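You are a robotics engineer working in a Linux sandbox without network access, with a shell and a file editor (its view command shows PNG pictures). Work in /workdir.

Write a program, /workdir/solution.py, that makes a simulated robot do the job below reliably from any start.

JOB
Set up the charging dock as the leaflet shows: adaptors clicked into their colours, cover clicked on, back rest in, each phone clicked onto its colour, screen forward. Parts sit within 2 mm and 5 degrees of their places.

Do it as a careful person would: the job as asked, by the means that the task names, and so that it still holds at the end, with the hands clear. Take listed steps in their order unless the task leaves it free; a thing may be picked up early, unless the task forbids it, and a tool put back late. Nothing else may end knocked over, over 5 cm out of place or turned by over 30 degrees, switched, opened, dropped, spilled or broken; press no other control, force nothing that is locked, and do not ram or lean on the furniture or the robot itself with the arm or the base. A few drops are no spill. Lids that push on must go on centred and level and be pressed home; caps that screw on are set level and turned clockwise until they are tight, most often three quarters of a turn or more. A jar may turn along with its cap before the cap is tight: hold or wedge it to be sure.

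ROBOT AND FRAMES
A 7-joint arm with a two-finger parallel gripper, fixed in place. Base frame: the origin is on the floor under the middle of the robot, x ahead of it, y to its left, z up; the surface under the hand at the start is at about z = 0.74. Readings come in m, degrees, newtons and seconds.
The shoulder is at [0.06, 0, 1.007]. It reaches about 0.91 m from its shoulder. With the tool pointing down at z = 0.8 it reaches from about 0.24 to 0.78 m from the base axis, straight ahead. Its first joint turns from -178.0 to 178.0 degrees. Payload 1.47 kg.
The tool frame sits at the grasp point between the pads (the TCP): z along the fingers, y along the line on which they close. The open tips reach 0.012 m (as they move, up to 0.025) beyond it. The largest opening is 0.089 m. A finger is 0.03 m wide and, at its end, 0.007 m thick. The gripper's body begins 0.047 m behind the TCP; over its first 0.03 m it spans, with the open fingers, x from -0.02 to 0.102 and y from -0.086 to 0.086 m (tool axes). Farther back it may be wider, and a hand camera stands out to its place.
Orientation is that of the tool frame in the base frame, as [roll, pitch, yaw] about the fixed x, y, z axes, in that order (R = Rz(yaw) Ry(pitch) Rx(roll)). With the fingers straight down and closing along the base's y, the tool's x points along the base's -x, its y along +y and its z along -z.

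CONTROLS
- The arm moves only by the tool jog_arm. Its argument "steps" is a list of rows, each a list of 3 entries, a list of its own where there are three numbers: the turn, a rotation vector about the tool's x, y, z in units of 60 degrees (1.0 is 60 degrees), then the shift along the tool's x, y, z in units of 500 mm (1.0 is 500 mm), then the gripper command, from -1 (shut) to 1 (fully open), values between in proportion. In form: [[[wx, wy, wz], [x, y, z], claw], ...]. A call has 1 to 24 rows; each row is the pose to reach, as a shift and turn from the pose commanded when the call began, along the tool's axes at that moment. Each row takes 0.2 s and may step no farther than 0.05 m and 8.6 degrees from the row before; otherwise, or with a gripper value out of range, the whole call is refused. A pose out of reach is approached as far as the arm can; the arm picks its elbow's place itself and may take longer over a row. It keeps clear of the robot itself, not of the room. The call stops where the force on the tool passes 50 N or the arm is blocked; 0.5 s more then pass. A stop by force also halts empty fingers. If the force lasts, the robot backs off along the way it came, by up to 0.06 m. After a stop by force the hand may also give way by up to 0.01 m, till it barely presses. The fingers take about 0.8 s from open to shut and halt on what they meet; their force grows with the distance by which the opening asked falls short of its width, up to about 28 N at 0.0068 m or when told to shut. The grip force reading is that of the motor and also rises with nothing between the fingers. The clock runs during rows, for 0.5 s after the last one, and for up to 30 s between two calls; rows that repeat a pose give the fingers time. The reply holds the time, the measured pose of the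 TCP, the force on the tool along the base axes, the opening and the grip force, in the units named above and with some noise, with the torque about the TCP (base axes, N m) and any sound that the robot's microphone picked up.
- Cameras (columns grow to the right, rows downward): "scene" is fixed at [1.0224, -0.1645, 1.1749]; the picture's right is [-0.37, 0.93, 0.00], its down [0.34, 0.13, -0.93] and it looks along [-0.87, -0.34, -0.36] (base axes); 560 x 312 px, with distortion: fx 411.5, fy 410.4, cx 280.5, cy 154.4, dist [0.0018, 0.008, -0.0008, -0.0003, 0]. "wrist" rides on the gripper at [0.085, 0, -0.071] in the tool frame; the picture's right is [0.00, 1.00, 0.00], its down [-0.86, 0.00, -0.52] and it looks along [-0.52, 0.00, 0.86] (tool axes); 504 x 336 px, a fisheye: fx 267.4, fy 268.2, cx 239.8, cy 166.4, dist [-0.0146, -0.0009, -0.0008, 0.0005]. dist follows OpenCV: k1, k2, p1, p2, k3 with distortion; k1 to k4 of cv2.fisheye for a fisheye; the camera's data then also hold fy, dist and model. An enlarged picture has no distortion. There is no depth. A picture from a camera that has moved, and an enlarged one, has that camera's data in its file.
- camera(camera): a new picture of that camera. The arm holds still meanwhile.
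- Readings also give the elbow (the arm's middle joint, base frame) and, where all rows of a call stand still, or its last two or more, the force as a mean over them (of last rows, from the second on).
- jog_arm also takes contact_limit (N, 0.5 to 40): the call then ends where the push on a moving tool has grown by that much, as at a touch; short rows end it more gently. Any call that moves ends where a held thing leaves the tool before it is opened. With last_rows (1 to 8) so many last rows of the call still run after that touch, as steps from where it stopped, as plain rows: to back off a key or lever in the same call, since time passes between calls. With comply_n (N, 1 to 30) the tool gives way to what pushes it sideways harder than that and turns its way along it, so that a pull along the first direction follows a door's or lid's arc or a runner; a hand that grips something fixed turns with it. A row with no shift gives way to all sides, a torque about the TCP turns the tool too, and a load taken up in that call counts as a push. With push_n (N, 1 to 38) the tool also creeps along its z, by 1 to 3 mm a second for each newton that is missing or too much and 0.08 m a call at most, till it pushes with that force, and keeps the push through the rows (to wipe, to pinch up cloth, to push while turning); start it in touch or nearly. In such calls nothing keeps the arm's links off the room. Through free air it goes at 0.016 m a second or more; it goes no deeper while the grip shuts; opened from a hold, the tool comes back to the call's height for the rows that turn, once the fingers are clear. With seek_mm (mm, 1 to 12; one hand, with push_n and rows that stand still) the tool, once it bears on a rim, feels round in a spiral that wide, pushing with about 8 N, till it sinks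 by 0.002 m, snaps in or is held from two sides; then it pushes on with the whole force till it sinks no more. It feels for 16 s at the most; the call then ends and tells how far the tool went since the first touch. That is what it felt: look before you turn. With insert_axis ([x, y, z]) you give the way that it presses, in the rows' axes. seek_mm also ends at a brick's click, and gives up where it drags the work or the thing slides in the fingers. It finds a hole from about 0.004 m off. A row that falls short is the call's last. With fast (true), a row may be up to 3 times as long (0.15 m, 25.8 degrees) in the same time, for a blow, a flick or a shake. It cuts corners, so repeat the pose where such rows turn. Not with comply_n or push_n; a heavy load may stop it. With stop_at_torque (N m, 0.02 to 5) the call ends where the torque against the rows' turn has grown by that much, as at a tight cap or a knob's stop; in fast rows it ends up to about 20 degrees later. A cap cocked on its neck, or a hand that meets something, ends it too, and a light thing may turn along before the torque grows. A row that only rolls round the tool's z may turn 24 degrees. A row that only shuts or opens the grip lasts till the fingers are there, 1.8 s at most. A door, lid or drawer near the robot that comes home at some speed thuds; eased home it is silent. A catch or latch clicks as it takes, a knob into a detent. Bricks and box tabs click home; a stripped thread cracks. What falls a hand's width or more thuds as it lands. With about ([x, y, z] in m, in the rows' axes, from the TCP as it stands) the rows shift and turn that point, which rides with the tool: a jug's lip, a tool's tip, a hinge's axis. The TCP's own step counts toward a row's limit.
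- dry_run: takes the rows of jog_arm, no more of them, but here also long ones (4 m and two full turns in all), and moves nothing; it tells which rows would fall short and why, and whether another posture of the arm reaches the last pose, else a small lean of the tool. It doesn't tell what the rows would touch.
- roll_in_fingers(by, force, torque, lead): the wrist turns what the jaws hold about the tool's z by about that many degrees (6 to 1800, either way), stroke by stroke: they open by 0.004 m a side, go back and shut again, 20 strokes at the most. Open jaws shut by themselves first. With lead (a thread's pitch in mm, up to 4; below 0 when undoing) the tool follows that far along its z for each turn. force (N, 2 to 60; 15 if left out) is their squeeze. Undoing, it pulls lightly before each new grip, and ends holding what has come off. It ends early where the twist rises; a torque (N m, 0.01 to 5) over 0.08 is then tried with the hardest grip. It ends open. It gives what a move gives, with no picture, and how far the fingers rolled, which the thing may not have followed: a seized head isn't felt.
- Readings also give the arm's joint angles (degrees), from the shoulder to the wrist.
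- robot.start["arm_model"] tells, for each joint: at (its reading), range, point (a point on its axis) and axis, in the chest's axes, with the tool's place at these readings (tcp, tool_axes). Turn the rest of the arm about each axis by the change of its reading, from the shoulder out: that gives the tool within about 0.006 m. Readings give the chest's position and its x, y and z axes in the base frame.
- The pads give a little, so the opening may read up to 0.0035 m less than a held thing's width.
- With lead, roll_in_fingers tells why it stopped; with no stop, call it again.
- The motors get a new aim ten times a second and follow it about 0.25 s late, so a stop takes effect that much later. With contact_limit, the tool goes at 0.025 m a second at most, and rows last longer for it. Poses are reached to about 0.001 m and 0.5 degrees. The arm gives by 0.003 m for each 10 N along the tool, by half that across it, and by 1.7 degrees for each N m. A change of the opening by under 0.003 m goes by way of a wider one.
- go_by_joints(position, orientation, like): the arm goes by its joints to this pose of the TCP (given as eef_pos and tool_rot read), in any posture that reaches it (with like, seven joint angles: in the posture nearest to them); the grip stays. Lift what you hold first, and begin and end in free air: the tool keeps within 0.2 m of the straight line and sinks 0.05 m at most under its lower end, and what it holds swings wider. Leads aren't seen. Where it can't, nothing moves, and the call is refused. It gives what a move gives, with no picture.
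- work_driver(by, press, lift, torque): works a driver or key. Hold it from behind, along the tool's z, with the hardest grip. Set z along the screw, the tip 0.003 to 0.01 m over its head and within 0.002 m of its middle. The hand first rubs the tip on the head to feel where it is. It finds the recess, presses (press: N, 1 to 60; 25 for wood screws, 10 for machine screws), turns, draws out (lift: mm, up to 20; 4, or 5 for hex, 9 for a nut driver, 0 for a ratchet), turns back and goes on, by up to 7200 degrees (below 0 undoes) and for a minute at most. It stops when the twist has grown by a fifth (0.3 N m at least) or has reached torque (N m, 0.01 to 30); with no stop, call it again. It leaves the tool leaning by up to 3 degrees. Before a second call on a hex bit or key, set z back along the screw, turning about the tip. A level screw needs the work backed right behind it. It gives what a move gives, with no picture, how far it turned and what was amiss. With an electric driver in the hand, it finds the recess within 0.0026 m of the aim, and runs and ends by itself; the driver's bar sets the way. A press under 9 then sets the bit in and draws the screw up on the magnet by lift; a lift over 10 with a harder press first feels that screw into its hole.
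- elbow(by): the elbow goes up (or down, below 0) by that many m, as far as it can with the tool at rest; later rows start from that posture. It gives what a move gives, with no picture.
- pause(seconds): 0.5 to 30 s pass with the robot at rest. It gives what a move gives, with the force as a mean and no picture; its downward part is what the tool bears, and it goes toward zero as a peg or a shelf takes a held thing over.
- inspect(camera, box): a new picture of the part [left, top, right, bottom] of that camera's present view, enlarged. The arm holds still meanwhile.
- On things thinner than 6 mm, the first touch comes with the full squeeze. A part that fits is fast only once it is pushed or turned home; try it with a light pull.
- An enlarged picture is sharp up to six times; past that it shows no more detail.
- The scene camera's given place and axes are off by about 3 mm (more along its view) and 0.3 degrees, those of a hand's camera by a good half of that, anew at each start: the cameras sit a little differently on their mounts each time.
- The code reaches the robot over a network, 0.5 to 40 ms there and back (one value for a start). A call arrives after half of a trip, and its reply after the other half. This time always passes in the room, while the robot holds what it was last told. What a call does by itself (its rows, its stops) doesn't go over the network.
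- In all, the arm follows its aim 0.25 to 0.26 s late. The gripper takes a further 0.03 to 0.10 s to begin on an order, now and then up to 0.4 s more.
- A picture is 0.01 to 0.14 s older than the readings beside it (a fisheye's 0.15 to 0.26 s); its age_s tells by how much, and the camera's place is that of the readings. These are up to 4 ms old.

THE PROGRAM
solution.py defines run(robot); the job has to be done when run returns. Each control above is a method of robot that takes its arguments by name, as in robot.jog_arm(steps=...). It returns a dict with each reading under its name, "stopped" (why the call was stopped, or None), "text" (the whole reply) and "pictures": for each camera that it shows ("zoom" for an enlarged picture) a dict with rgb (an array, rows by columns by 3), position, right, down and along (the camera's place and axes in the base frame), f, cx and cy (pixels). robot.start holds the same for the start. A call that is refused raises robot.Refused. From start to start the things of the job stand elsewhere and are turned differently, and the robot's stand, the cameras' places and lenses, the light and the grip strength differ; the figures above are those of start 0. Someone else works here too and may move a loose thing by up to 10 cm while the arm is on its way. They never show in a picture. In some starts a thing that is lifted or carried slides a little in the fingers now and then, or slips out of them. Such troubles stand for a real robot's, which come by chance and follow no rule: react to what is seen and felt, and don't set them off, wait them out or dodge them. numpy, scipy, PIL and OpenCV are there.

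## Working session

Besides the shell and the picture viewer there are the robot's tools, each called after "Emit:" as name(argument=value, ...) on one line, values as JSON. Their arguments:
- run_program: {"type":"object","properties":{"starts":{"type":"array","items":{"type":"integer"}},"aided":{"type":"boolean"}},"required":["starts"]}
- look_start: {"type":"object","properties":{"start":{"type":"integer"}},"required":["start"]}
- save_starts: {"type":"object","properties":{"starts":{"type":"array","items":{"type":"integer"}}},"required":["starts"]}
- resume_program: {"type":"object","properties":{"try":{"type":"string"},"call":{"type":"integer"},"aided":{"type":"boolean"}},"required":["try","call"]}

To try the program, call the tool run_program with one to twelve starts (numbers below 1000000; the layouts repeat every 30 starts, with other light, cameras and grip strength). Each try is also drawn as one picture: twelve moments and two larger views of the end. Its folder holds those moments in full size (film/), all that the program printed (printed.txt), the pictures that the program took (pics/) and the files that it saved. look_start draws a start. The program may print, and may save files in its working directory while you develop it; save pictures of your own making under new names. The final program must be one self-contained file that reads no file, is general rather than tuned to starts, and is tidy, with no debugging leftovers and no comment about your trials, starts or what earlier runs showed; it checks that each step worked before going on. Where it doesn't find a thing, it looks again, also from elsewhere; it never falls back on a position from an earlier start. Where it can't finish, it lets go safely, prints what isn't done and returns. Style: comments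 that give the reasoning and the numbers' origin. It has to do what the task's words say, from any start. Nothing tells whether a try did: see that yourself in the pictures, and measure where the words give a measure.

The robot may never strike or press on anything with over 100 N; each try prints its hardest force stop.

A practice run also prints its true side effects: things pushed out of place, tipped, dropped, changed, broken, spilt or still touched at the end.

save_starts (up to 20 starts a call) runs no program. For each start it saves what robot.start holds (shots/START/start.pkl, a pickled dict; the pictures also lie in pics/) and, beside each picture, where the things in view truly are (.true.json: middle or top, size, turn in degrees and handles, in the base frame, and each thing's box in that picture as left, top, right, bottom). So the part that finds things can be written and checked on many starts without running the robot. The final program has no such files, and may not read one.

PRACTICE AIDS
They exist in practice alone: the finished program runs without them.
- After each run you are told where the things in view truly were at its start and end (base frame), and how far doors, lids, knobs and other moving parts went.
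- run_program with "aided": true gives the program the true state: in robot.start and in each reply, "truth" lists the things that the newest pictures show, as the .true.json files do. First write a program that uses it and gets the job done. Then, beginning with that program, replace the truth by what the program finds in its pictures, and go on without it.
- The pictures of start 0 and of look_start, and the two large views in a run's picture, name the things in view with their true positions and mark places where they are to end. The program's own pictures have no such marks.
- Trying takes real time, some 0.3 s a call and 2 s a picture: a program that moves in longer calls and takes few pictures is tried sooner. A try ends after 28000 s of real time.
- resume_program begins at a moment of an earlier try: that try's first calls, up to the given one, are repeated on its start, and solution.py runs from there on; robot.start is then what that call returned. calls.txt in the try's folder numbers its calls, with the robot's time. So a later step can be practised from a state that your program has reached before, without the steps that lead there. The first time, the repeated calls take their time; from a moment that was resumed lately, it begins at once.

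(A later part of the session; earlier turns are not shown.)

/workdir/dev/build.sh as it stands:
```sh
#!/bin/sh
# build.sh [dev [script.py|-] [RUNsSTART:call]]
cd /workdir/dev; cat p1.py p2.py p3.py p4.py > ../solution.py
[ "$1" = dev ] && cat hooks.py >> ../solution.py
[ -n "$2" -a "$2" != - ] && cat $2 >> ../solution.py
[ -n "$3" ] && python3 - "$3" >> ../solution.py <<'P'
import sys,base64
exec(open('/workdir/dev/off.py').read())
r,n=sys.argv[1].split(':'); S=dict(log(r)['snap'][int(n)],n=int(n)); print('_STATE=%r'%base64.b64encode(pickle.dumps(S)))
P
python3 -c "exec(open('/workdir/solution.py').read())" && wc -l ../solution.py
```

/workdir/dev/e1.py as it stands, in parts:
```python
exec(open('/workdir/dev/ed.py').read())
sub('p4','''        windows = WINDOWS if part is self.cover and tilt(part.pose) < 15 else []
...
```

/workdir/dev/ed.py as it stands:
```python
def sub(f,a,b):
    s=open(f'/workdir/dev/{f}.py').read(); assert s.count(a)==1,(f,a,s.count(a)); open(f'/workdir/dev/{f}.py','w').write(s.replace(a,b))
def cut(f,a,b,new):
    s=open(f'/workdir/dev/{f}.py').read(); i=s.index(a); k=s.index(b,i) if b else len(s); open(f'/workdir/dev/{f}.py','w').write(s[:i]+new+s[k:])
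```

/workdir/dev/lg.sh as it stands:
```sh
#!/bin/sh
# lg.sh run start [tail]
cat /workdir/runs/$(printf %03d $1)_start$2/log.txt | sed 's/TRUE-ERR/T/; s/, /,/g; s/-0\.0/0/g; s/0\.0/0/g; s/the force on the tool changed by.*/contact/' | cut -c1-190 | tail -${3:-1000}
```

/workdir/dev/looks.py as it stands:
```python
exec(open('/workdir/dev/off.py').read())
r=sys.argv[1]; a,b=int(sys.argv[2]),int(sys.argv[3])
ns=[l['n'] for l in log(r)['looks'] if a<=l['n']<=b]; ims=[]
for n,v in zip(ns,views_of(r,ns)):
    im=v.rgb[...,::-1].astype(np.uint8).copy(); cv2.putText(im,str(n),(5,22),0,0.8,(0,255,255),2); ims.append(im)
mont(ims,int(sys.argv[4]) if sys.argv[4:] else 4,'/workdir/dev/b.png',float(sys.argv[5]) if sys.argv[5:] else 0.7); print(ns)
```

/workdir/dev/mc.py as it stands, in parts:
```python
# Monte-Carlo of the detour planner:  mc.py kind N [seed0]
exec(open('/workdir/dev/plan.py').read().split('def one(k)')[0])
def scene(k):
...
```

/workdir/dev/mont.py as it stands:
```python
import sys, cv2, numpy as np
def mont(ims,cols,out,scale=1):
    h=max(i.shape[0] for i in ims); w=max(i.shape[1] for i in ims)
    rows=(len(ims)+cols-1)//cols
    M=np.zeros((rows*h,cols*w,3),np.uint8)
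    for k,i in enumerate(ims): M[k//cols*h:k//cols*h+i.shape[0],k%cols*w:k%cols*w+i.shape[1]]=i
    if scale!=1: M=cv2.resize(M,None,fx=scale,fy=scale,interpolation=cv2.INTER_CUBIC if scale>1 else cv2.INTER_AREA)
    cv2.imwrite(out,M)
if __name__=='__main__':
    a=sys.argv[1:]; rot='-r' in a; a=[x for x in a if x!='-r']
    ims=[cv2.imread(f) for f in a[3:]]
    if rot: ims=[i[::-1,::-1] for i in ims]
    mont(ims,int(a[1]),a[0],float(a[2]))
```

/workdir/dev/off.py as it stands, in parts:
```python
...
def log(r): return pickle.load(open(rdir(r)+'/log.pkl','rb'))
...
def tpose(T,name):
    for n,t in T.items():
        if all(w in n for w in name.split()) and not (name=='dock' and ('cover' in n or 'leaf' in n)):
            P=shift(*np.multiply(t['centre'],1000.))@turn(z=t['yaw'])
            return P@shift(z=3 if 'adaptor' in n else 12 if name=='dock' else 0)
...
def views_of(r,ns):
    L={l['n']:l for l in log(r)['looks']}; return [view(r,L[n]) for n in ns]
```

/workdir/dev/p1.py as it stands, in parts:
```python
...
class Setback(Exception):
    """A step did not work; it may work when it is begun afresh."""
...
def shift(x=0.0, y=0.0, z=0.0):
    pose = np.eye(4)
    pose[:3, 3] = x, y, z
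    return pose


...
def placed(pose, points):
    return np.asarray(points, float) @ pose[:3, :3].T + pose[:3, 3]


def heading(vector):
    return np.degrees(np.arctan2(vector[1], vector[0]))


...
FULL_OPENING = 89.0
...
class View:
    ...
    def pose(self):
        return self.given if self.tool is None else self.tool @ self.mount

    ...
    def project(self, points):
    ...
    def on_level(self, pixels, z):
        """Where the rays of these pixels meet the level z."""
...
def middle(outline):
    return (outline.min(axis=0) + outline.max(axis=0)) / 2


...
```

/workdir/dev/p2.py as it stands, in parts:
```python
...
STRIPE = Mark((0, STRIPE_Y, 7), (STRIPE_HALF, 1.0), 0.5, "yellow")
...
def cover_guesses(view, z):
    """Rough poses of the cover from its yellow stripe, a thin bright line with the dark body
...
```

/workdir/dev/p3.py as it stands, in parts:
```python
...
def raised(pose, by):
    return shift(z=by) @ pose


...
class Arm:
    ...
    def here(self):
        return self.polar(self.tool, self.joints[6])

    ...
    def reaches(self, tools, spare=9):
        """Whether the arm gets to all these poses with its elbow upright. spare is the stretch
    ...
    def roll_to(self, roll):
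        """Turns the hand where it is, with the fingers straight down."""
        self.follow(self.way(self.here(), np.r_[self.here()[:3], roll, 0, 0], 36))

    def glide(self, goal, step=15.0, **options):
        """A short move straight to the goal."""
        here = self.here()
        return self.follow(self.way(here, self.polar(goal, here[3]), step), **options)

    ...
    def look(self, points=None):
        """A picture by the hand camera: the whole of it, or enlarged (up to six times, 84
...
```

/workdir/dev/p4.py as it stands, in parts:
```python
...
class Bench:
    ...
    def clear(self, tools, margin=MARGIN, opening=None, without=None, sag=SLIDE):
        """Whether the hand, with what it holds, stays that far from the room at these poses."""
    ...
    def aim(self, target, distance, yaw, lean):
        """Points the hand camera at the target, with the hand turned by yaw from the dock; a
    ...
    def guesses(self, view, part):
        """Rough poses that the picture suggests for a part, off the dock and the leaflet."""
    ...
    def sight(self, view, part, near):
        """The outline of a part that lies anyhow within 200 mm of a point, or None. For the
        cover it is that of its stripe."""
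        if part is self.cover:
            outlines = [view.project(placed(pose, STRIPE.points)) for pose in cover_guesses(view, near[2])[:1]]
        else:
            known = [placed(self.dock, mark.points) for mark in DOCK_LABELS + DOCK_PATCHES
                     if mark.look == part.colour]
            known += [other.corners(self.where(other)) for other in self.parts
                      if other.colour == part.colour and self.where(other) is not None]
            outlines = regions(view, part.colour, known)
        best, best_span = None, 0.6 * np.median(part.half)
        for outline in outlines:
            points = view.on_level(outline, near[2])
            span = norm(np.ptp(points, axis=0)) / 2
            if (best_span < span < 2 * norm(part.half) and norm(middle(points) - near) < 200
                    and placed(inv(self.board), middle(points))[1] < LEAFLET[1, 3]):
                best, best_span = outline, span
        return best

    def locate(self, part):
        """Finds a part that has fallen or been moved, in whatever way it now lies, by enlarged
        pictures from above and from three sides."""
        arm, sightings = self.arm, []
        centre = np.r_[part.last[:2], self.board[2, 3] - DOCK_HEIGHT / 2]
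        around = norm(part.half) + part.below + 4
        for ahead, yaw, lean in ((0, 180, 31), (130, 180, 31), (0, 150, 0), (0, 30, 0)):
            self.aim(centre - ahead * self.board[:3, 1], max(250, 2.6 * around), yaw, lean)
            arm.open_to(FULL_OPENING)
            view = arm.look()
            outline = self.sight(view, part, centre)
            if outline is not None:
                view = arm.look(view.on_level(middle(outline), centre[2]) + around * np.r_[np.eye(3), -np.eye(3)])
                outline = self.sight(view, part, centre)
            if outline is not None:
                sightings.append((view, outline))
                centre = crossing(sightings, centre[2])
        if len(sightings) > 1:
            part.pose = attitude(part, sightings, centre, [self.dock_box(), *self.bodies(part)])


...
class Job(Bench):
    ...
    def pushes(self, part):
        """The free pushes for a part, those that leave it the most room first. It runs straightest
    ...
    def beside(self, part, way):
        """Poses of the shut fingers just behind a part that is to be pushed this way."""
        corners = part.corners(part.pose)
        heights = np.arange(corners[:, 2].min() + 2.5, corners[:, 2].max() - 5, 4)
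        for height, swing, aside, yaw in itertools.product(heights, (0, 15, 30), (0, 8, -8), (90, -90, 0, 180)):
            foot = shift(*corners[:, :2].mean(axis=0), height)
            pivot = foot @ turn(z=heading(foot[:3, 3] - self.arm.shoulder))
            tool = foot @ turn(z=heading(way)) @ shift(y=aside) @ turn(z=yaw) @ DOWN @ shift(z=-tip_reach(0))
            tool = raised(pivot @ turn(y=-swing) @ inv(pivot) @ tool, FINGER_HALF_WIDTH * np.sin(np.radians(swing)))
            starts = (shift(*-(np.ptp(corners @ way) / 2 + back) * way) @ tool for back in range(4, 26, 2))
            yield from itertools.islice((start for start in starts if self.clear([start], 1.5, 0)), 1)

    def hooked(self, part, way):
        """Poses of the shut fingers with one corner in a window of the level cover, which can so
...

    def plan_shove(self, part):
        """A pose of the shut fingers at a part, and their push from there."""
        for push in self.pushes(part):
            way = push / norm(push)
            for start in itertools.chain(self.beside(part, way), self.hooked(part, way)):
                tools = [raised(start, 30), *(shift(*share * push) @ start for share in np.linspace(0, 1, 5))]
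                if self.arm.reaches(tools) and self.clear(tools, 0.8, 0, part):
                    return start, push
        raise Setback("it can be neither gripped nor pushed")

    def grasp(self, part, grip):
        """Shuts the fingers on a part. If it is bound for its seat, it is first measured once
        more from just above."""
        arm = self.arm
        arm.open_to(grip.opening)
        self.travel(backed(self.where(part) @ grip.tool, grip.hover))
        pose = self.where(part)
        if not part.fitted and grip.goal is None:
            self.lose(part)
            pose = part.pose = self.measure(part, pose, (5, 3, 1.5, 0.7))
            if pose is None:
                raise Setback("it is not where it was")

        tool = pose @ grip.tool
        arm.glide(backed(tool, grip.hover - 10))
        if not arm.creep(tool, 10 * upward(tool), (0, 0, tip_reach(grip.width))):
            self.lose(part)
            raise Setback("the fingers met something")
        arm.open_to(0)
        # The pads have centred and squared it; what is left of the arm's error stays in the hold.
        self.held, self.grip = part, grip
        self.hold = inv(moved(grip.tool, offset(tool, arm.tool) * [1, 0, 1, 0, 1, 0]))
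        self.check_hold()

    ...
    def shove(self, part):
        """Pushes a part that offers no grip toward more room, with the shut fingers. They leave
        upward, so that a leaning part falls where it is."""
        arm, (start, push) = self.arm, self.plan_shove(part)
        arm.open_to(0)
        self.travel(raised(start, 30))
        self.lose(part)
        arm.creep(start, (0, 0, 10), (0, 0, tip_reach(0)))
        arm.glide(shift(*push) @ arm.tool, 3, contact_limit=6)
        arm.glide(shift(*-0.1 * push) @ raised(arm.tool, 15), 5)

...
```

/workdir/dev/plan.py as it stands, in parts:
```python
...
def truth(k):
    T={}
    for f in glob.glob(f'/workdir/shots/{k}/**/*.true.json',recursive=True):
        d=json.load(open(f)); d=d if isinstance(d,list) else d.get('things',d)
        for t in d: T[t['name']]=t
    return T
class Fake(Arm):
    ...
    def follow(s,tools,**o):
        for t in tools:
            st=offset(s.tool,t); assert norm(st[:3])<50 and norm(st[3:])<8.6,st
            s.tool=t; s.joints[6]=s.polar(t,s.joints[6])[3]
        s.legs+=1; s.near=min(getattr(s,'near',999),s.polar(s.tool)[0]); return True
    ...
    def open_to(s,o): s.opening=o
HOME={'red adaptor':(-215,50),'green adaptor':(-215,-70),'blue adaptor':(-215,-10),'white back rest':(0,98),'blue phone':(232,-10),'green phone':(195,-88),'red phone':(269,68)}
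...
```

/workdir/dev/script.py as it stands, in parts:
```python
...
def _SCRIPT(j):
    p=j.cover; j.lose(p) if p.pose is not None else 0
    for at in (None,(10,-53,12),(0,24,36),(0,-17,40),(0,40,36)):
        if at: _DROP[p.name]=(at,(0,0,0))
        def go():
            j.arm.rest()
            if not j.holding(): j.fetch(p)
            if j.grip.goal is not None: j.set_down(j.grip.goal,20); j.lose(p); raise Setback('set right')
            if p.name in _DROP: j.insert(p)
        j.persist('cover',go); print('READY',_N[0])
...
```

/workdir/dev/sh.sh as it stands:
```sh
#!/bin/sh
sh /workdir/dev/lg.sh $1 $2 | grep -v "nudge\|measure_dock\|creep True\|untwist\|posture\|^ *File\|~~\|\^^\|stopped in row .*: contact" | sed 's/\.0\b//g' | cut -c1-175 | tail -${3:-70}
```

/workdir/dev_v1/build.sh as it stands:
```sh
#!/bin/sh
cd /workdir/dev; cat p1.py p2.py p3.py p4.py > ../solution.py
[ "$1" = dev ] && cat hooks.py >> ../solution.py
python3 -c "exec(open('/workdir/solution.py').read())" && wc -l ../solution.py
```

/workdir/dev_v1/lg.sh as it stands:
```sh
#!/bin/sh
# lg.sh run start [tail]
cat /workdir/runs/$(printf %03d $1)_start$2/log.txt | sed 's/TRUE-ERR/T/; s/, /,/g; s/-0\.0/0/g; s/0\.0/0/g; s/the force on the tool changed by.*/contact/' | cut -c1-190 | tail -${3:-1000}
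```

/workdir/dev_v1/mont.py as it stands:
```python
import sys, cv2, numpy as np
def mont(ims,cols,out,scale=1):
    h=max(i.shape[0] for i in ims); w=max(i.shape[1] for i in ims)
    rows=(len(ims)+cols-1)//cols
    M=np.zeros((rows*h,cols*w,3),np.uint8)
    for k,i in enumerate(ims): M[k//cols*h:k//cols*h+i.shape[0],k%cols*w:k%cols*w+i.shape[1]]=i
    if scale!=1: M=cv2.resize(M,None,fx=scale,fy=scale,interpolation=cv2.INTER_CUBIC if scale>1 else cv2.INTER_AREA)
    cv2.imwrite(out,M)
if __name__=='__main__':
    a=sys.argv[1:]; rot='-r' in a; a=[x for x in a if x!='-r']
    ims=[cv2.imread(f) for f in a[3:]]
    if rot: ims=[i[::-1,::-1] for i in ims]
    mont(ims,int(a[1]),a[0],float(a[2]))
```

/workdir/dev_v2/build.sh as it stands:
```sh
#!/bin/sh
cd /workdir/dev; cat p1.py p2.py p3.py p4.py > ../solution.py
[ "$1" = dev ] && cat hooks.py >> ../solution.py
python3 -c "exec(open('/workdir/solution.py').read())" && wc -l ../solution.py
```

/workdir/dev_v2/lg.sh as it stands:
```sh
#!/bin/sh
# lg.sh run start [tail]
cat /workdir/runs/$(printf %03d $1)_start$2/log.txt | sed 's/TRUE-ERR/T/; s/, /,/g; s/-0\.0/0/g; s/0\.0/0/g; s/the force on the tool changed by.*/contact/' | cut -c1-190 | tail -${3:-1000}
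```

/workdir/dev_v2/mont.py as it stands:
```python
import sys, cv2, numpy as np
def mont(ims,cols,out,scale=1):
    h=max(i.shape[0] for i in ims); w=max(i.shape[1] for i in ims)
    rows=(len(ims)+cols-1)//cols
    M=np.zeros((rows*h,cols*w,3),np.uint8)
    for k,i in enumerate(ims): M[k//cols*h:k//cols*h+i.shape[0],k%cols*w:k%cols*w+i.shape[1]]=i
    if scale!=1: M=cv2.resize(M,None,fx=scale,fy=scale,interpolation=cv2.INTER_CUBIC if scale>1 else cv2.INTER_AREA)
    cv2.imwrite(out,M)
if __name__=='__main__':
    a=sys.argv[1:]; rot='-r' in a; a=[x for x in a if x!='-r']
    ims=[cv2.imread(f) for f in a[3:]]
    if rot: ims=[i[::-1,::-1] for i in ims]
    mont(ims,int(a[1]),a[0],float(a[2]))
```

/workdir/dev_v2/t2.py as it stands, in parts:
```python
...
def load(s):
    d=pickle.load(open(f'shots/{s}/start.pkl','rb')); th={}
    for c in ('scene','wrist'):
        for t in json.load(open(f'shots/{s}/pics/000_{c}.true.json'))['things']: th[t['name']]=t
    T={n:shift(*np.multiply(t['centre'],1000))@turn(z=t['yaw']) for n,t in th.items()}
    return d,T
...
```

View /workdir/dev/b.png

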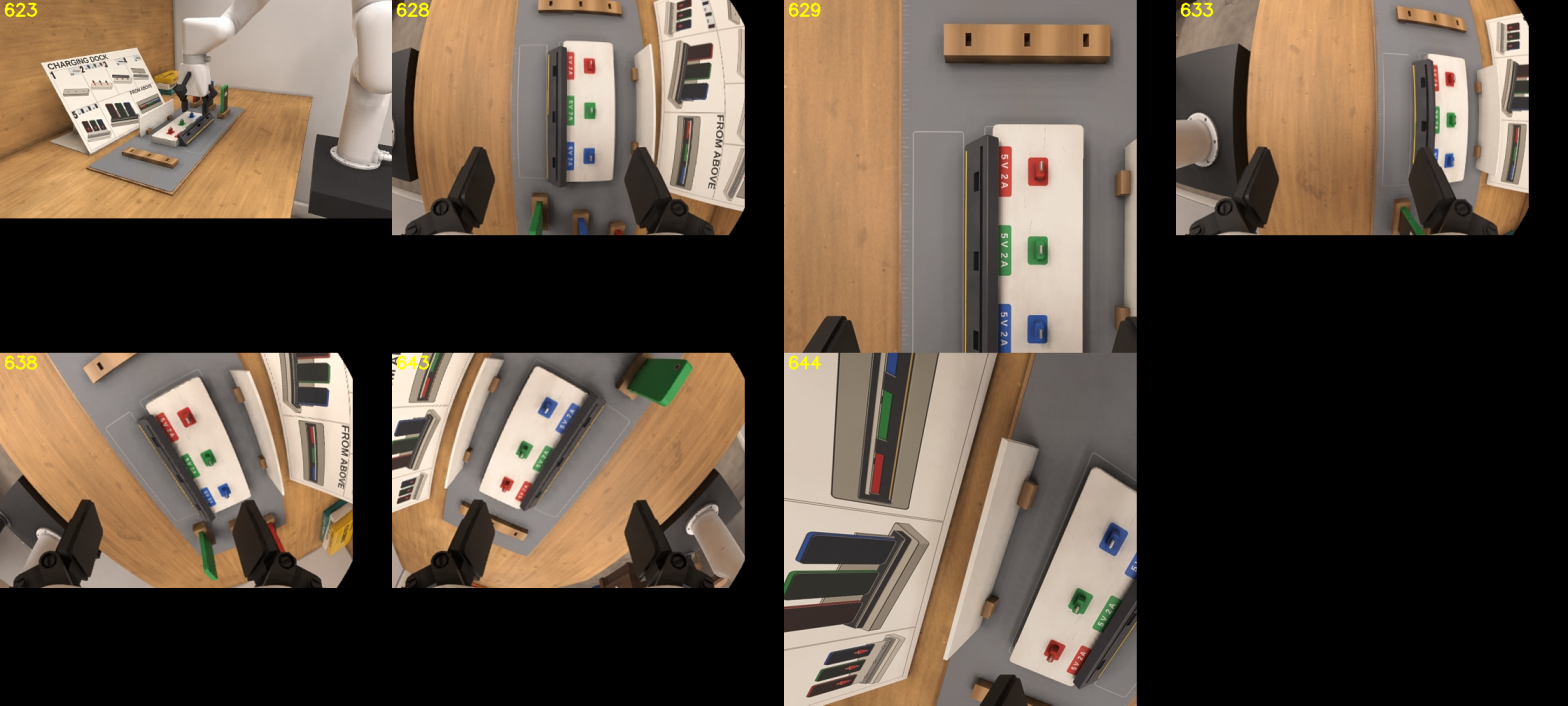

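```bash
cd /workdir && cp -r dev dev_v3 && python3 - <<'E'
exec(open('dev/ed.py').read())
sub('p4','''            outlines = [view.project(placed(pose, STRIPE.points)) for pose in cover_guesses(view, near[2])[:1]]
''','''            guesses = sorted(cover_guesses(view, near[2]), key=lambda pose: norm(pose[:3, 3] - near))
            outlines = [view.project(placed(pose, STRIPE.points)) for pose in guesses[:1]]
''')
cut('p4','        for ahead, yaw, lean in ((0, 180, 31), (130, 180, 31)','            if outline is not None:\n                sightings','''        for ahead, yaw, lean in ((0, 180, 31), (130, 90, 31), (0, 150, 0), (0, 30, 0)):
            self.aim(centre - ahead * self.board[:3, 1], max(250, 2.6 * around), yaw, lean)
            arm.open_to(FULL_OPENING)
            view = arm.look()
            outline = self.sight(view, part, centre)
            spot = centre if outline is None else view.on_level(middle(outline), centre[2])
            view = arm.look(spot + around * np.r_[np.eye(3), -np.eye(3)])
            outline = self.sight(view, part, centre)
''')
cut('p4','    def plan_shove','    def grasp','''    def plan_shove(self, part):
        """A pose of the shut fingers at a part, their push from there, and how that move is
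        guarded: a push ends at a touch, while a hook is kept pressed in."""
        for push in self.pushes(part):
            way = push / norm(push)
            for starts, guard in ((self.beside(part, way), {"contact_limit": 6}),
                                  (self.hooked(part, way), {"push_n": 2})):
                for start in starts:
                    tools = [raised(start, 30), *(shift(*share * push) @ start for share in np.linspace(0, 1, 5))]
                    if self.arm.reaches(tools) and self.clear(tools, 0.8, 0, part):
                        return start, push, guard
        raise Setback("it can be neither gripped nor pushed")

''')
sub('p4','arm, (start, push) = self.arm','arm, (start, push, guard) = self.arm')
sub('p4','''        arm.glide(shift(*push) @ arm.tool, 3, contact_limit=6)
''','''        arm.follow([arm.tool] * 4 + [shift(*share * push) @ arm.tool for share in np.linspace(0, 1, 16)], **guard)
''')
E
cp dev/script_cover.py dev/script.py; sed -i 's/for at in (None,(10,-53,12),/for at in (None,/' dev/script.py; sh dev/build.sh dev script.py 39s5:622
```

```text
1649 ../solution.py
```

Emit:
resume_program(try="039_start5", call=622, aided=true)

```text
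start 5: the program ran to its end; ended at 1127 s after 231 calls; force stops 0; side effects: none; picture: runs/040_start5/film.png
truly, at the start (base frame, m): white back rest middle [0.696, 0.05, 0.784], turned -90.0 degrees; red adaptor middle [0.648, 0.265, 0.766], turned -90.0 degrees; green adaptor middle [0.528, 0.265, 0.766], turned -90.0 degrees; blue adaptor middle [0.588, 0.265, 0.766], turned -90.0 degrees; dark dock cover middle [0.588, 0.348, 0.755], turned -167.0 degrees; red cased phone middle [0.666, -0.219, 0.812], turned -90.0 degrees; green cased phone middle [0.51, -0.145, 0.812], turned -90.0 degrees; blue cased phone middle [0.588, -0.182, 0.812], turned -90.0 degrees; white charging dock middle [0.598, 0.05, 0.76], turned -90.0 degrees; grey work board middle [0.588, 0.05, 0.755], turned -90.0 degrees
truly, at the end (base frame, m): white back rest middle [0.696, 0.05, 0.784], turned -90.0 degrees; red adaptor middle [0.598, 0.128, 0.776], turned -90.0 degrees; green adaptor middle [0.598, 0.051, 0.776], turned -90.0 degrees; blue adaptor middle [0.598, -0.028, 0.777], turned -90.0 degrees; dark dock cover middle [0.528, 0.039, 0.768], turned -90.0 degrees; red cased phone middle [0.666, -0.219, 0.812], turned -90.0 degrees; green cased phone middle [0.51, -0.145, 0.812], turned -90.0 degrees; blue cased phone middle [0.588, -0.182, 0.812], turned -90.0 degrees; white charging dock middle [0.598, 0.05, 0.76], turned -90.0 degrees; grey work board middle [0.588, 0.05, 0.755], turned -90.0 degrees; dock leaflet middle [0.853, 0.096, 0.873], turned -93.0 degrees
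cover, attempt 1: there was no free grip
cover, attempt 2: there was no free grip
cover, attempt 3: there was no free grip
cover, attempt 4: there was no free grip
cover, attempt 5: there was no free grip
cover, attempt 6: it is not to be seen
Traceback (most recent call last):
<run_path>.Setback: cover: no success in 6 attempts
calls 853 real 609
```

```bash
cd /workdir; sh dev/sh.sh 40 5 50
```

```text
[646] LOCATED dark cover views [629,635,640,646] [10.4,-56.6,-3.7,53.7,-0.1,0] shares [0.92,0.6,0.54,0.53] T [-0.8,-0.7,0] tilt 53 vs 54 5s
[646] SHOVE [10.4,-56.6,-3.7,53.7,-0.1,0] from [10.4,-23.1,27.5,180,0,0] by [0,-27,0]
cover,attempt 1: there was no free grip
[679] LOCATED dark cover views [662,668,673,679] [10.6,-56.4,-3.9,53.8,0,0] shares [0.84,0.57,0.56,0.48] T [-0.6,-0.5,-0.1] tilt 53 vs 54 6s
[679] SHOVE [10.6,-56.4,-3.9,53.8,0,0] from [10.5,-22.9,27.6,180,0,0] by [0,-27,0]
cover,attempt 2: there was no free grip
[716] LOCATED dark cover views [699,704,710,716] [10.5,-56.5,-3.8,53.6,0,0.1] shares [0.86,0.56,0.52,0.48] T [-0.7,-0.6,0] tilt 53 vs 54 5s
[716] SHOVE [10.5,-56.5,-3.8,53.6,0,0.1] from [10.5,-23,27.6,180,0,0] by [0,-27,0]
cover,attempt 3: there was no free grip
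[752] LOCATED dark cover views [735,740,746,752] [10.5,-56.6,-4,53.6,0,0] shares [0.93,0.83,0.57,0.55] T [-0.6,-0.8,-0.3] tilt 53 vs 54 6s
[752] SHOVE [10.5,-56.6,-4,53.6,0,0] from [10.6,-23.1,27.6,180,-0.1,0] by [0,-27,0]
cover,attempt 4: there was no free grip
[786] LOCATED dark cover views [770,775,780,786] [10.6,-56.5,-4.4,53.5,0.1,0] shares [0.85,0.54,0.53,0.49] T [-0.5,-0.6,-0.6] tilt 53 vs 54 5s
[786] SHOVE [10.6,-56.5,-4.4,53.5,0.1,0] from [10.6,-23,27.1,180,0.1,0] by [0,-27,0]
cover,attempt 5: there was no free grip
cover,attempt 6: it is not to be seen
Traceback (most recent call last):
<run_path>.Setback: cover: no success in 6 attempts
calls 853 real 609
```

```bash
cd /workdir && sh dev/lg.sh 40 5 | grep -A7 "SHOVE" | cut -c1-170 | head -50; grep -n "" runs/040_start5/calls.txt | sed -n '652,658p;790,800p' | cut -c1-260; python3 dev/looks.py 40s5 800 830 4 0.6
```

```text
[646] SHOVE [10.4,-56.6,-3.7,53.7,-0.1,0] from [10.4,-23.1,27.5,180,0,0] by [0,-27.0,0]
    [653] creep True [0.3,-0.1,0.3] [0,-0.2,-0.1]
    [654] stopped in row 17: contact
cover,attempt 1: there was no free grip
    [664] untwist [-16.9,-58.1,21.2,155.6,21.6,55.1,-9.7] -> [-2.9,-54.9,10.5,156.2,7.2,52.2,1.9]
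[679] LOCATED dark cover views [662,668,673,679] [10.6,-56.4,-3.9,53.8,0,0] shares [0.84,0.57,0.56,0.48] T [-0.6,-0.5,-0.1] tilt 53 vs 54 6s
[679] SHOVE [10.6,-56.4,-3.9,53.8,0,0] from [10.5,-22.9,27.6,180,0,0] by [0,-27.0,0]
    [690] creep True [-0.4,0.2,-0.6] [0,0.4,-0.2]
    [691] stopped in row 17: contact
cover,attempt 2: there was no free grip
    [706] untwist [-7.2,10.7,21.5,103.5,-4.1,66.8,-44.6] -> [11.1,10,1.6,103.6,-0.2,66.6,-47.3]
[716] LOCATED dark cover views [699,704,710,716] [10.5,-56.5,-3.8,53.6,0,0.1] shares [0.86,0.56,0.52,0.48] T [-0.7,-0.6,0] tilt 53 vs 54 5s
[716] SHOVE [10.5,-56.5,-3.8,53.6,0,0.1] from [10.5,-23.0,27.6,180,0,0] by [0,-27.0,0]
    [726] creep True [-0.2,0.2,0.1] [0.1,-0.3,0.1]
    [727] stopped in row 17: contact
cover,attempt 3: there was no free grip
    [742] untwist [-6.5,10.9,20.6,104.0,-3.9,65.9,-44.9] -> [9.7,10.1,3.0,104.2,-0.2,65.8,-47.5]
[752] LOCATED dark cover views [735,740,746,752] [10.5,-56.6,-4.0,53.6,0,0] shares [0.93,0.83,0.57,0.55] T [-0.6,-0.8,-0.3] tilt 53 vs 54 6s
[752] SHOVE [10.5,-56.6,-4.0,53.6,0,0] from [10.6,-23.1,27.6,180,-0.1,0] by [0,-27.0,0]
    [761] creep True [0.1,-0.3,0.2] [0.2,-0.1,-0.2]
    [762] stopped in row 16: contact
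cover,attempt 4: there was no free grip
[786] LOCATED dark cover views [770,775,780,786] [10.6,-56.5,-4.4,53.5,0.1,0] shares [0.85,0.54,0.53,0.49] T [-0.5,-0.6,-0.6] tilt 53 vs 54 5s
[786] SHOVE [10.6,-56.5,-4.4,53.5,0.1,0] from [10.6,-23.0,27.1,180,0.1,0] by [0,-27.0,0]
    [795] creep True [0.1,0,0.2] [-0.1,0,-0.2]
    [796] stopped in row 17: contact
cover,attempt 5: there was no free grip
    [806] untwist [-22.5,-55.1,27.5,156.5,28.3,50.9,-14.1] -> [-7.5,-50.6,15.1,157.6,12.1,46.5,-1.5]
    [831] untwist [32.1,-31.8,-35.2,138.9,7.8,67.8,-92.2] -> [9.9,-26.5,-16.8,138.5,18.5,70.4,-102.2]
    [841] untwist [-15.9,7.7,-22.3,102.7,22.4,86.5,-133.0] -> [-36.0,7.1,-0.6,102.8,19.9,85.6,-130.9]
    [846] untwist [-6.8,-17.9,29.6,130.9,37.4,60.3,-85.6] -> [18.0,-15.7,7.4,131.8,30,56.4,-80.2]
652:652 841.8 s jog_arm
653:653 842.5 s jog_arm
654:654 846.4 s jog_arm
655:655 847.7 s jog_arm
656:656 848.8 s pause
657:657 852.4 s jog_arm
658:658 855.7 s jog_arm
790:790 1048.8 s jog_arm
791:791 1049.5 s jog_arm
792:792 1050.3 s jog_arm
793:793 1051.0 s jog_arm
794:794 1051.7 s jog_arm
795:795 1052.4 s jog_arm
796:796 1056.3 s jog_arm
797:797 1057.7 s jog_arm
798:798 1058.8 s pause
799:799 1062.3 s jog_arm
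800:800 1065.7 s jog_arm
[803, 804, 809, 810, 814, 815, 820, 821, 825, 829]
```

View /workdir/dev/b.png

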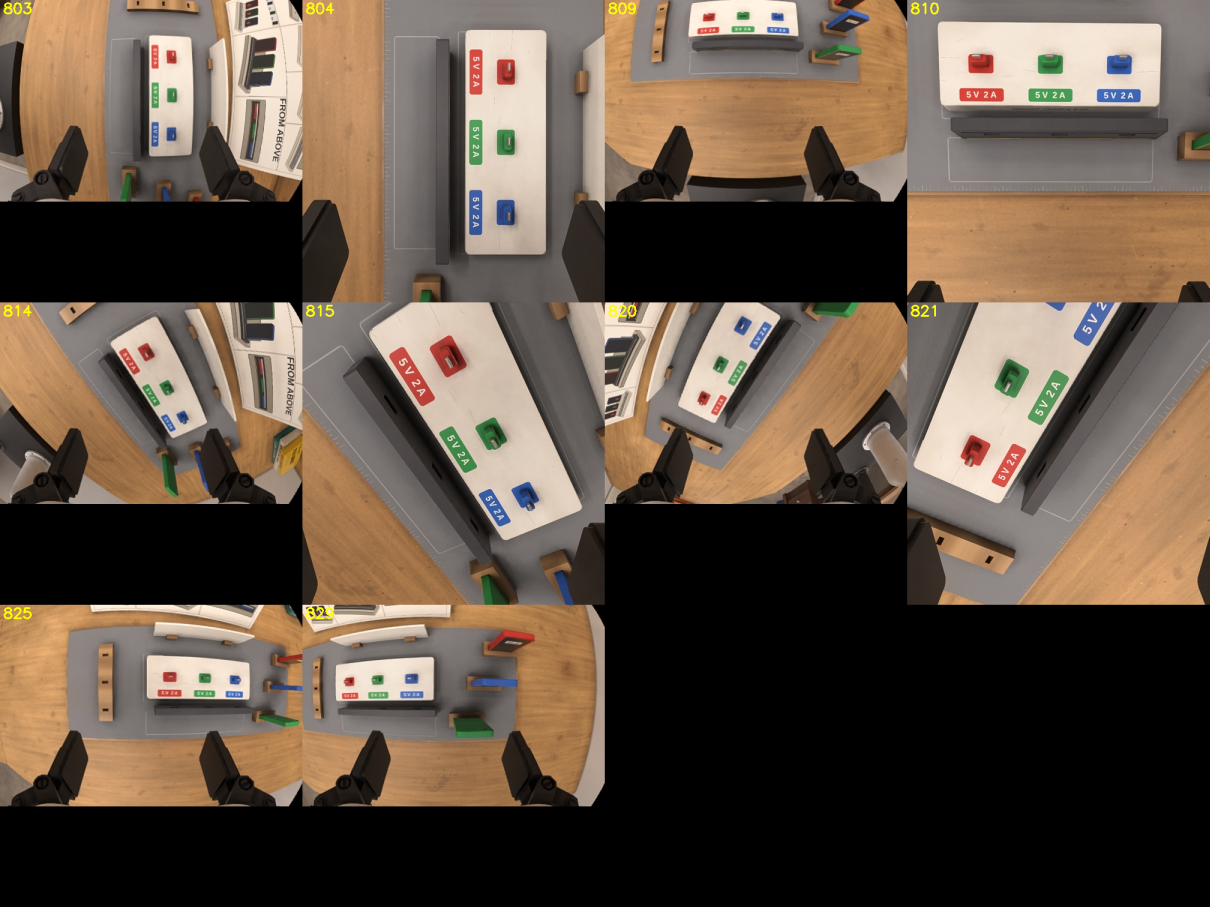

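```bash
cd /workdir && python3 - <<'E'
exec(open('dev/ed.py').read())
sub('p4','''        """Poses of the shut fingers just behind a part that is to be pushed this way."""''','''        """Poses of the shut fingers just behind a part that is to be pushed this way. Their flat
        side leads if there is room for it, as their back has a step that a part may jam under."""''')
sub('p4','(0, 8, -8), (90, -90, 0, 180))','(0, 8, -8), (0, 180, 90, -90))')
sub('p4','''        for ahead, yaw, lean in ((0, 180, 31), (130, 90, 31), (0, 150, 0), (0, 30, 0)):
            self.aim(centre - ahead * self.board[:3, 1], max(250, 2.6 * around), yaw, lean)
''','''        far = max(250, 2.6 * around)
        for ahead, distance, yaw, lean in ((0, far, 180, 31), (110, 240, 90, 42), (0, far, 150, 0), (0, far, 30, 0)):
            self.aim(centre - ahead * self.board[:3, 1], distance, yaw, lean)
''')
E
sh dev/build.sh dev script.py 39s5:622
```

```text
1651 ../solution.py
```

Emit:
resume_program(try="039_start5", call=622, aided=true)

```text
start 5: the program ran to its end; ended at 1155 s after 306 calls; force stops 0; side effects: none; picture: runs/041_start5/film.png
truly, at the start (base frame, m): white back rest middle [0.696, 0.05, 0.784], turned -90.0 degrees; red adaptor middle [0.648, 0.265, 0.766], turned -90.0 degrees; green adaptor middle [0.528, 0.265, 0.766], turned -90.0 degrees; blue adaptor middle [0.588, 0.265, 0.766], turned -90.0 degrees; dark dock cover middle [0.588, 0.348, 0.755], turned -167.0 degrees; red cased phone middle [0.666, -0.219, 0.812], turned -90.0 degrees; green cased phone middle [0.51, -0.145, 0.812], turned -90.0 degrees; blue cased phone middle [0.588, -0.182, 0.812], turned -90.0 degrees; white charging dock middle [0.598, 0.05, 0.76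], turned -90.0 degrees; grey work board middle [0.588, 0.05, 0.755], turned -90.0 degrees
truly, at the end (base frame, m): white back rest middle [0.696, 0.05, 0.784], turned -90.0 degrees; red adaptor middle [0.598, 0.128, 0.776], turned -90.0 degrees; green adaptor middle [0.598, 0.051, 0.776], turned -90.0 degrees; blue adaptor middle [0.598, -0.028, 0.777], turned -90.0 degrees; dark dock cover middle [0.528, 0.039, 0.768], turned -90.0 degrees; red cased phone middle [0.666, -0.219, 0.812], turned -90.0 degrees; green cased phone middle [0.51, -0.145, 0.812], turned -90.0 degrees; blue cased phone middle [0.588, -0.182, 0.812], turned -90.0 degrees; white charging dock middle [0.598, 0.05, 0.76], turned -90.0 degrees; grey work board middle [0.588, 0.05, 0.755], turned -90.0 degrees; dock leaflet middle [0.853, 0.096, 0.873], turned -93.0 degrees
cover, attempt 1: there was no free grip
cover, attempt 2: it is not to be seen
cover, attempt 3: it is not to be seen
cover, attempt 4: it is not to be seen
cover, attempt 5: it is not to be seen
cover, attempt 6: it is not to be seen
Traceback (most recent call last):
<run_path>.Setback: cover: no success in 6 attempts
calls 928 real 365
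```

```bash
cd /workdir; sh dev/sh.sh 41 5 70 | grep -v "^  \["
```

```text
[646] LOCATED dark cover views [629,635,640,646] [10.6,-56.4,-3.8,53.7,0,0] shares [0.9,0.66,0.57,0.55] T [-0.6,-0.5,-0.1] tilt 53 vs 54 6s
[646] SHOVE [10.6,-56.4,-3.8,53.7,0,0] from [10.6,-20.9,27.7,-127.3,-127.3,0] by [0,-27,0]
cover,attempt 1: there was no free grip
cover,attempt 2: it is not to be seen
cover,attempt 3: it is not to be seen
cover,attempt 4: it is not to be seen
cover,attempt 5: it is not to be seen
cover,attempt 6: it is not to be seen
Traceback (most recent call last):
<run_path>.Setback: cover: no success in 6 attempts
calls 928 real 365
```

```bash
cd /workdir && python3 dev/looks.py 41s5 655 672 4 0.9
```

```text
[661, 662, 668, 669]
```

View /workdir/dev/b.png

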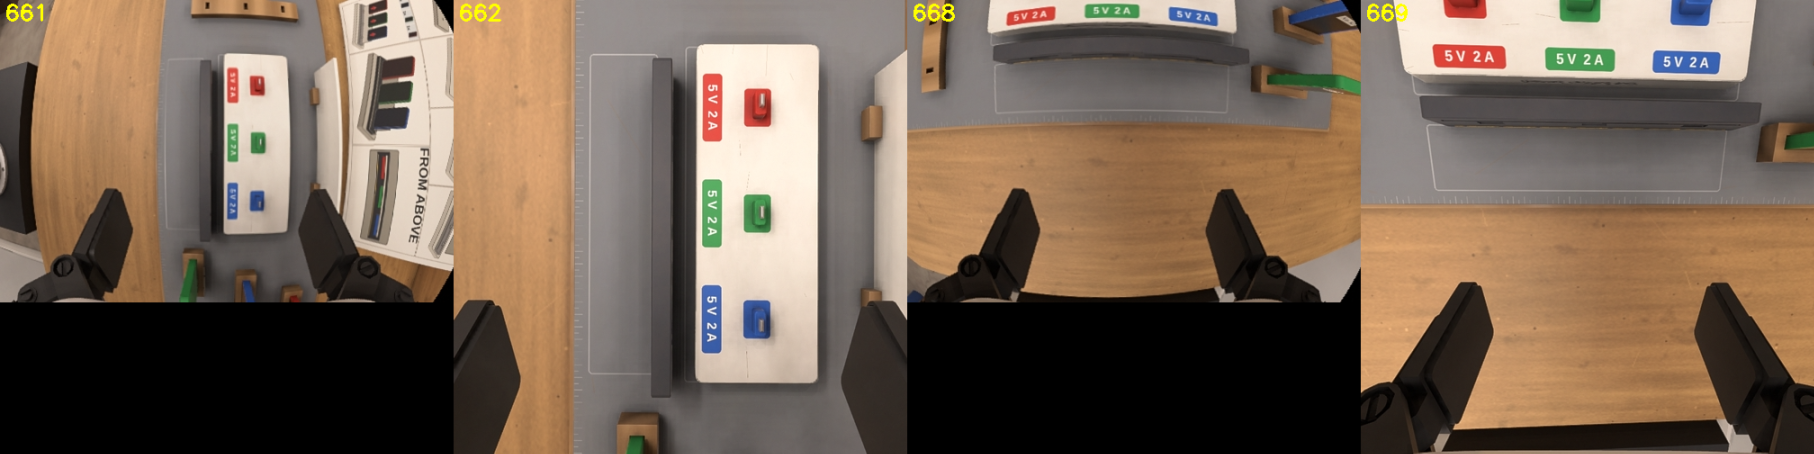

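```bash
cd /workdir && python3 - <<'E'
exec(open('dev/ed.py').read())
cut('p4','        far = max(250, 2.6 * around)','            arm.open_to(FULL_OPENING)\n            view = arm.look()\n            outline','''        for roll, lean in ((-90, 31), (-140, -10), (0, 0), (140, -10)):
            yaw = heading(centre - arm.shoulder) - heading(self.dock[:, 0]) - roll
            self.aim(centre, max(250, 2.6 * around), yaw, lean)
''')
E
cat dev/plan.py | head -40
```

```text
# offline planner test with a teleporting arm
exec(open('/workdir/dev/off.py').read())
import multiprocessing as mp
def truth(k):
    T={}
    for f in glob.glob(f'/workdir/shots/{k}/**/*.true.json',recursive=True):
        d=json.load(open(f)); d=d if isinstance(d,list) else d.get('things',d)
        for t in d: T[t['name']]=t
    return T
class Fake(Arm):
    def __init__(s,st):
        s.note(st); s.shoulder=np.multiply(st['chest position'],1000)+[60,0,0]; s.lens=st['pictures']['wrist']; s.mount=inv(s.tool)@View(s.lens).given; s.legs=0
    def follow(s,tools,**o):
        for t in tools:
            st=offset(s.tool,t); assert norm(st[:3])<50 and norm(st[3:])<8.6,st
            s.tool=t; s.joints[6]=s.polar(t,s.joints[6])[3]
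        s.legs+=1; s.near=min(getattr(s,'near',999),s.polar(s.tool)[0]); return True
    def untwist(s): pass
    def open_to(s,o): s.opening=o
HOME={'red adaptor':(-215,50),'green adaptor':(-215,-70),'blue adaptor':(-215,-10),'white back rest':(0,98),'blue phone':(232,-10),'green phone':(195,-88),'red phone':(269,68)}
def one(k):
    st=pickle.load(open(f'/workdir/shots/{k}/start.pkl','rb')); T=truth(k); a=Fake(st); j=Job(a); out=[]; t0=time.time()
    D=tpose(T,'dock')
    if D is None:
        D=next((tpose(T,n.replace('white ',''))@shift(-h[0],-h[1]) for n,h in HOME.items() if tpose(T,n.replace('white ','')) is not None),None)
        if D is None: return f'{k} no truth'
        D[2,3]=772
    j.dock=j.board=D
    def tr(tag,f):
        try: return f()
        except Setback as e: out.append(f'FAIL {tag}: {e}')
    a.roll_to(np.clip(a.here()[3],-120,120))
    tr('find',lambda:j.aim(placed(D,(0,-30,0)),330,180,20))
    for yaw,lean in ((180,31),(90,0),(0,10)): tr('cal',lambda:j.aim(placed(D,(0,-15,0)),255,yaw,lean))
    for x,y,yaw in ((-130,-55,90),(150,-55,90),(0,-200,180),(-260,20,180),(240,-130,180),(-220,-180,180),(0,50,180)): tr(f'sv{x}',lambda:j.aim(placed(D,(x,y,0)),330,yaw,25))
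    for p in j.parts:
        p.pose=p.home=D@shift(*HOME[p.name],p.stored) if p.name in HOME else tpose(T,'cover')
    c=np.mean([p.pose[:3,3] for p in j.phones],axis=0); tr('screens',lambda:j.aim(c-170*D[:3,1],280,180,31))
    for p in j.parts:
        if p.pose is None: out.append('no cover truth'); p.fitted=True; continue
```

```bash
cd /workdir && cat > dev/plan2.py <<'E'
src=open('/workdir/dev/plan.py').read(); exec(src[:src.index('def one')])
def one(k):
    st=pickle.load(open(f'/workdir/shots/{k}/start.pkl','rb')); T=truth(k); a=Fake(st); j=Job(a); out=[]
    D=tpose(T,'dock')
    if D is None: return f'{k} none'
    j.dock=j.board=D
    for p in j.parts: p.pose=p.home=D@shift(*HOME[p.name],p.stored) if p.name in HOME else tpose(T,'cover')
    a.roll_to(np.clip(a.here()[3],-120,120)); j.aim(placed(D,(0,-30,0)),330,180,20)
    for x,y in ((-230,60),(-150,0),(0,-70),(0,30),(150,-40),(260,60),(0,-230),(-300,0)):
      for d in (250,330):
        c=placed(D,(x,y,-12)); s=''
        for roll,lean in ((-90,31),(-140,-10),(0,0),(140,-10)):
            try: j.aim(c,d,heading(c-a.shoulder)-heading(D[:,0])-roll,lean); v=(a.tool@a.mount)[:3,2]; s+=f' {np.degrees(np.arcsin(v@D[:3,1])):.0f}'
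            except Setback: s+=' FAIL'
        if 'FAIL' in s or (x,y,d)==(0,-70,330): out.append(f'{x},{y},{d}:{s}')
    return f'{k} '+' | '.join(out)
with mp.Pool(2) as P:
    for r in P.imap(one,range(0,30)): print(r)
E
OMP_NUM_THREADS=1 python3 dev/plan2.py
```

```text
0 0,-70,330: 0 41 -26 12
1 0,-70,330: 0 40 -28 15
2 none
3 none
4 0,-70,330: 0 40 -27 14
5 0,-70,330: 0 33 -31 27
6 0,-70,330: 0 37 -30 21
7 0,-70,330: 0 39 -29 18
8 0,-70,330: 0 37 -30 21
9 none
10 0,-70,330: 0 40 -28 15
11 0,-70,330: 0 41 -26 11
12 none
13 none
14 0,-70,330: 0 39 -28 17
15 0,-70,330: 0 40 -28 15
16 0,-70,330: 0 39 -29 18
17 0,-70,330: 0 39 -29 19
18 0,-70,330: 0 39 -29 18
19 none
20 0,-70,330: 0 40 -27 14
21 none
22 0,-70,330: 0 39 -29 18
23 0,-70,330: -0 37 -30 21
24 none
25 0,-70,330: 0 39 -28 17
26 0,-70,330: 0 41 -26 11
27 0,-70,330: 0 37 -30 21
28 0,-70,330: 0 40 -27 15
29 0,-70,330: 0 40 -27 14
```

```bash
cd /workdir && sed -i 's/((-90, 31), (-140, -10), (0, 0), (140, -10))/((-90, 31), (-140, -10), (0, 0), (150, -20))/' dev/p4.py && sed -i 's/(140,-10))/(150,-20))/' dev/plan2.py && OMP_NUM_THREADS=1 python3 dev/plan2.py | grep -v none | cut -c1-150 | head -12; sh dev/build.sh dev script.py 41s5:656; sed -n '654,658p' runs/041_start5/calls.txt
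```

```text
0 0,-70,330: 0 41 -26 22
1 0,-70,330: 0 40 -28 25
4 0,-70,330: 0 40 -27 24
5 0,-70,330: 0 33 -31 39
6 0,-70,330: 0 37 -30 33
7 0,-70,330: 0 39 -29 29
8 0,-70,330: 0 37 -30 32
10 0,-70,330: 0 40 -28 25
11 0,-70,330: 0 41 -26 21
14 0,-70,330: 0 39 -28 28
15 0,-70,330: 0 40 -28 25
16 0,-70,330: 0 39 -29 29
1651 ../solution.py
654 848.5 s jog_arm
655 849.9 s jog_arm
656 851.0 s pause
657 853.3 s jog_arm
658 855.5 s jog_arm
```

Emit:
resume_program(try="041_start5", call=656, aided=true)

```text
start 5: the program ran to its end; ended at 1414 s after 423 calls; force stops 0; side effects: none; picture: runs/042_start5/film.png
truly, at the start (base frame, m): white back rest middle [0.696, 0.05, 0.784], turned -90.0 degrees; red adaptor middle [0.648, 0.265, 0.766], turned -90.0 degrees; green adaptor middle [0.528, 0.265, 0.766], turned -90.0 degrees; blue adaptor middle [0.588, 0.265, 0.766], turned -90.0 degrees; dark dock cover middle [0.588, 0.348, 0.755], turned -167.0 degrees; red cased phone middle [0.666, -0.219, 0.812], turned -90.0 degrees; green cased phone middle [0.51, -0.145, 0.812], turned -90.0 degrees; blue cased phone middle [0.588, -0.182, 0.812], turned -90.0 degrees; white charging dock middle [0.598, 0.05, 0.76], turned -90.0 degrees; grey work board middle [0.588, 0.05, 0.755], turned -90.0 degrees
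truly, at the end (base frame, m): white back rest middle [0.696, 0.05, 0.784], turned -90.0 degrees; red adaptor middle [0.598, 0.128, 0.776], turned -90.0 degrees; green adaptor middle [0.598, 0.051, 0.776], turned -90.0 degrees; blue adaptor middle [0.598, -0.028, 0.776], turned -91.0 degrees; dark dock cover middle [0.58, 0.05, 0.789], turned -89.0 degrees; red cased phone middle [0.666, -0.219, 0.812], turned -90.0 degrees; green cased phone middle [0.51, -0.145, 0.812], turned -90.0 degrees; blue cased phone middle [0.588, -0.182, 0.812], turned -90.0 degrees; white charging dock middle [0.598, 0.05, 0.76], turned -90.0 degrees; grey work board middle [0.588, 0.05, 0.755], turned -90.0 degrees; dock leaflet middle [0.853, 0.096, 0.873], turned -93.0 degrees
READY 801
DROP dark cover (0, -17, 40) (0, 0, 0) call 807
   now at [0.3, -17.8, 17.3, -0.0, 0.0, 0.8] 36
cover, attempt 1: dropped
cover, attempt 2: it is not to be seen
cover, attempt 3: it is not to be seen
cover, attempt 4: it is not to be seen
cover, attempt 5: it is not to be seen
cover, attempt 6: it is not to be seen
Traceback (most recent call last):
<run_path>.Setback: cover: no success in 6 attempts
calls 1079 real 566
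```

```bash
cd /workdir; sh dev/sh.sh 42 5 70 | grep -v "^  \["
```

```text
[682] LOCATED dark cover views [670,682] [10.6,-69.5,-3.7,90,0,0] shares [0.9,0.5,0.44,0.3] T [-0.5,0.4,0] tilt 90 vs 90 3s
[682] PICK dark cover [10.6,-69.5,-3.7,90,0,0] tips [0,-3,0] w 14 30 polar [470,5,790,95,0,0] goal [0,-250,-12.9,44.9,3.8,9.1] [308,10,775,90,-45,0]
[693] SETDOWN w 13.8
cover,attempt 1: set right
[732] LOCATED dark cover views [713,718,726,732] [-1.9,-245.1,-24.7,0,0,9.5] shares [1,1,1,0.56] T [-0.6,-0.1,0,0,0,-0.3] tilt 0 6s
[732] PICK dark cover [-1.9,-245.1,-24.7,0,0,9.5] tips [-7,0,5] w 40 56 polar [297,9,772,-91,0,35]
READY 751
DROP dark cover (0,24,36) (0,0,0) call 760
   now at [1.4,25.2,7.3,0,0,-0.2] 0
cover,attempt 1: dropped
[785] LOCATED dark cover views [767,772,778,785] [1.4,24.8,7.4,0,0,-0.5] shares [0.95,0.95,0.7,0.67] T [0,-0.4,0.2,0,0,-0.3] tilt 0 8s
[785] PICK dark cover [1.4,24.8,7.4,0,0,-0.5] tips [-30,0,-4] w 40 56 polar [568,8,800,-82,0,0]
READY 801
DROP dark cover (0,-17,40) (0,0,0) call 807
   now at [0.3,-17.8,17.3,0,0,0.8] 36
cover,attempt 1: dropped
[832] LOCATED dark cover views [814,820,826,832] None shares [07,06,06,05]  5s
cover,attempt 2: it is not to be seen
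[886] LOCATED dark cover views [869,874,880,886] None shares [07,06,06,06]  8s
cover,attempt 3: it is not to be seen
[939] LOCATED dark cover views [922,927,933,939] None shares [07,06,06,05]  5s
cover,attempt 4: it is not to be seen
[994] LOCATED dark cover views [977,982,988,994] None shares [05,05,05,05]  5s
cover,attempt 5: it is not to be seen
[1048] LOCATED dark cover views [1031,1036,1042,1048] None shares [07,07,06,06]  7s
cover,attempt 6: it is not to be seen
Traceback (most recent call last):
<run_path>.Setback: cover: no success in 6 attempts
calls 1079 real 566
```

```bash
cd /workdir && cat > dev/sights.py <<'E'
exec(open('/workdir/dev/off.py').read())
r=sys.argv[1]; e=log(r)['loc'][int(sys.argv[2])]; ims=[]
for v,o in zip(views_of(r,e['ns']),e['outlines']):
    im=v.rgb[...,::-1].astype(np.uint8).copy()
    for u in o[::2]: cv2.circle(im,(int(u[0]),int(u[1])),1,(255,0,255),-1)
    ims.append(im)
mont(ims,4,'/workdir/dev/a.png',0.8)
E
python3 dev/sights.py 42s5 3
```

```text
(no output)
```

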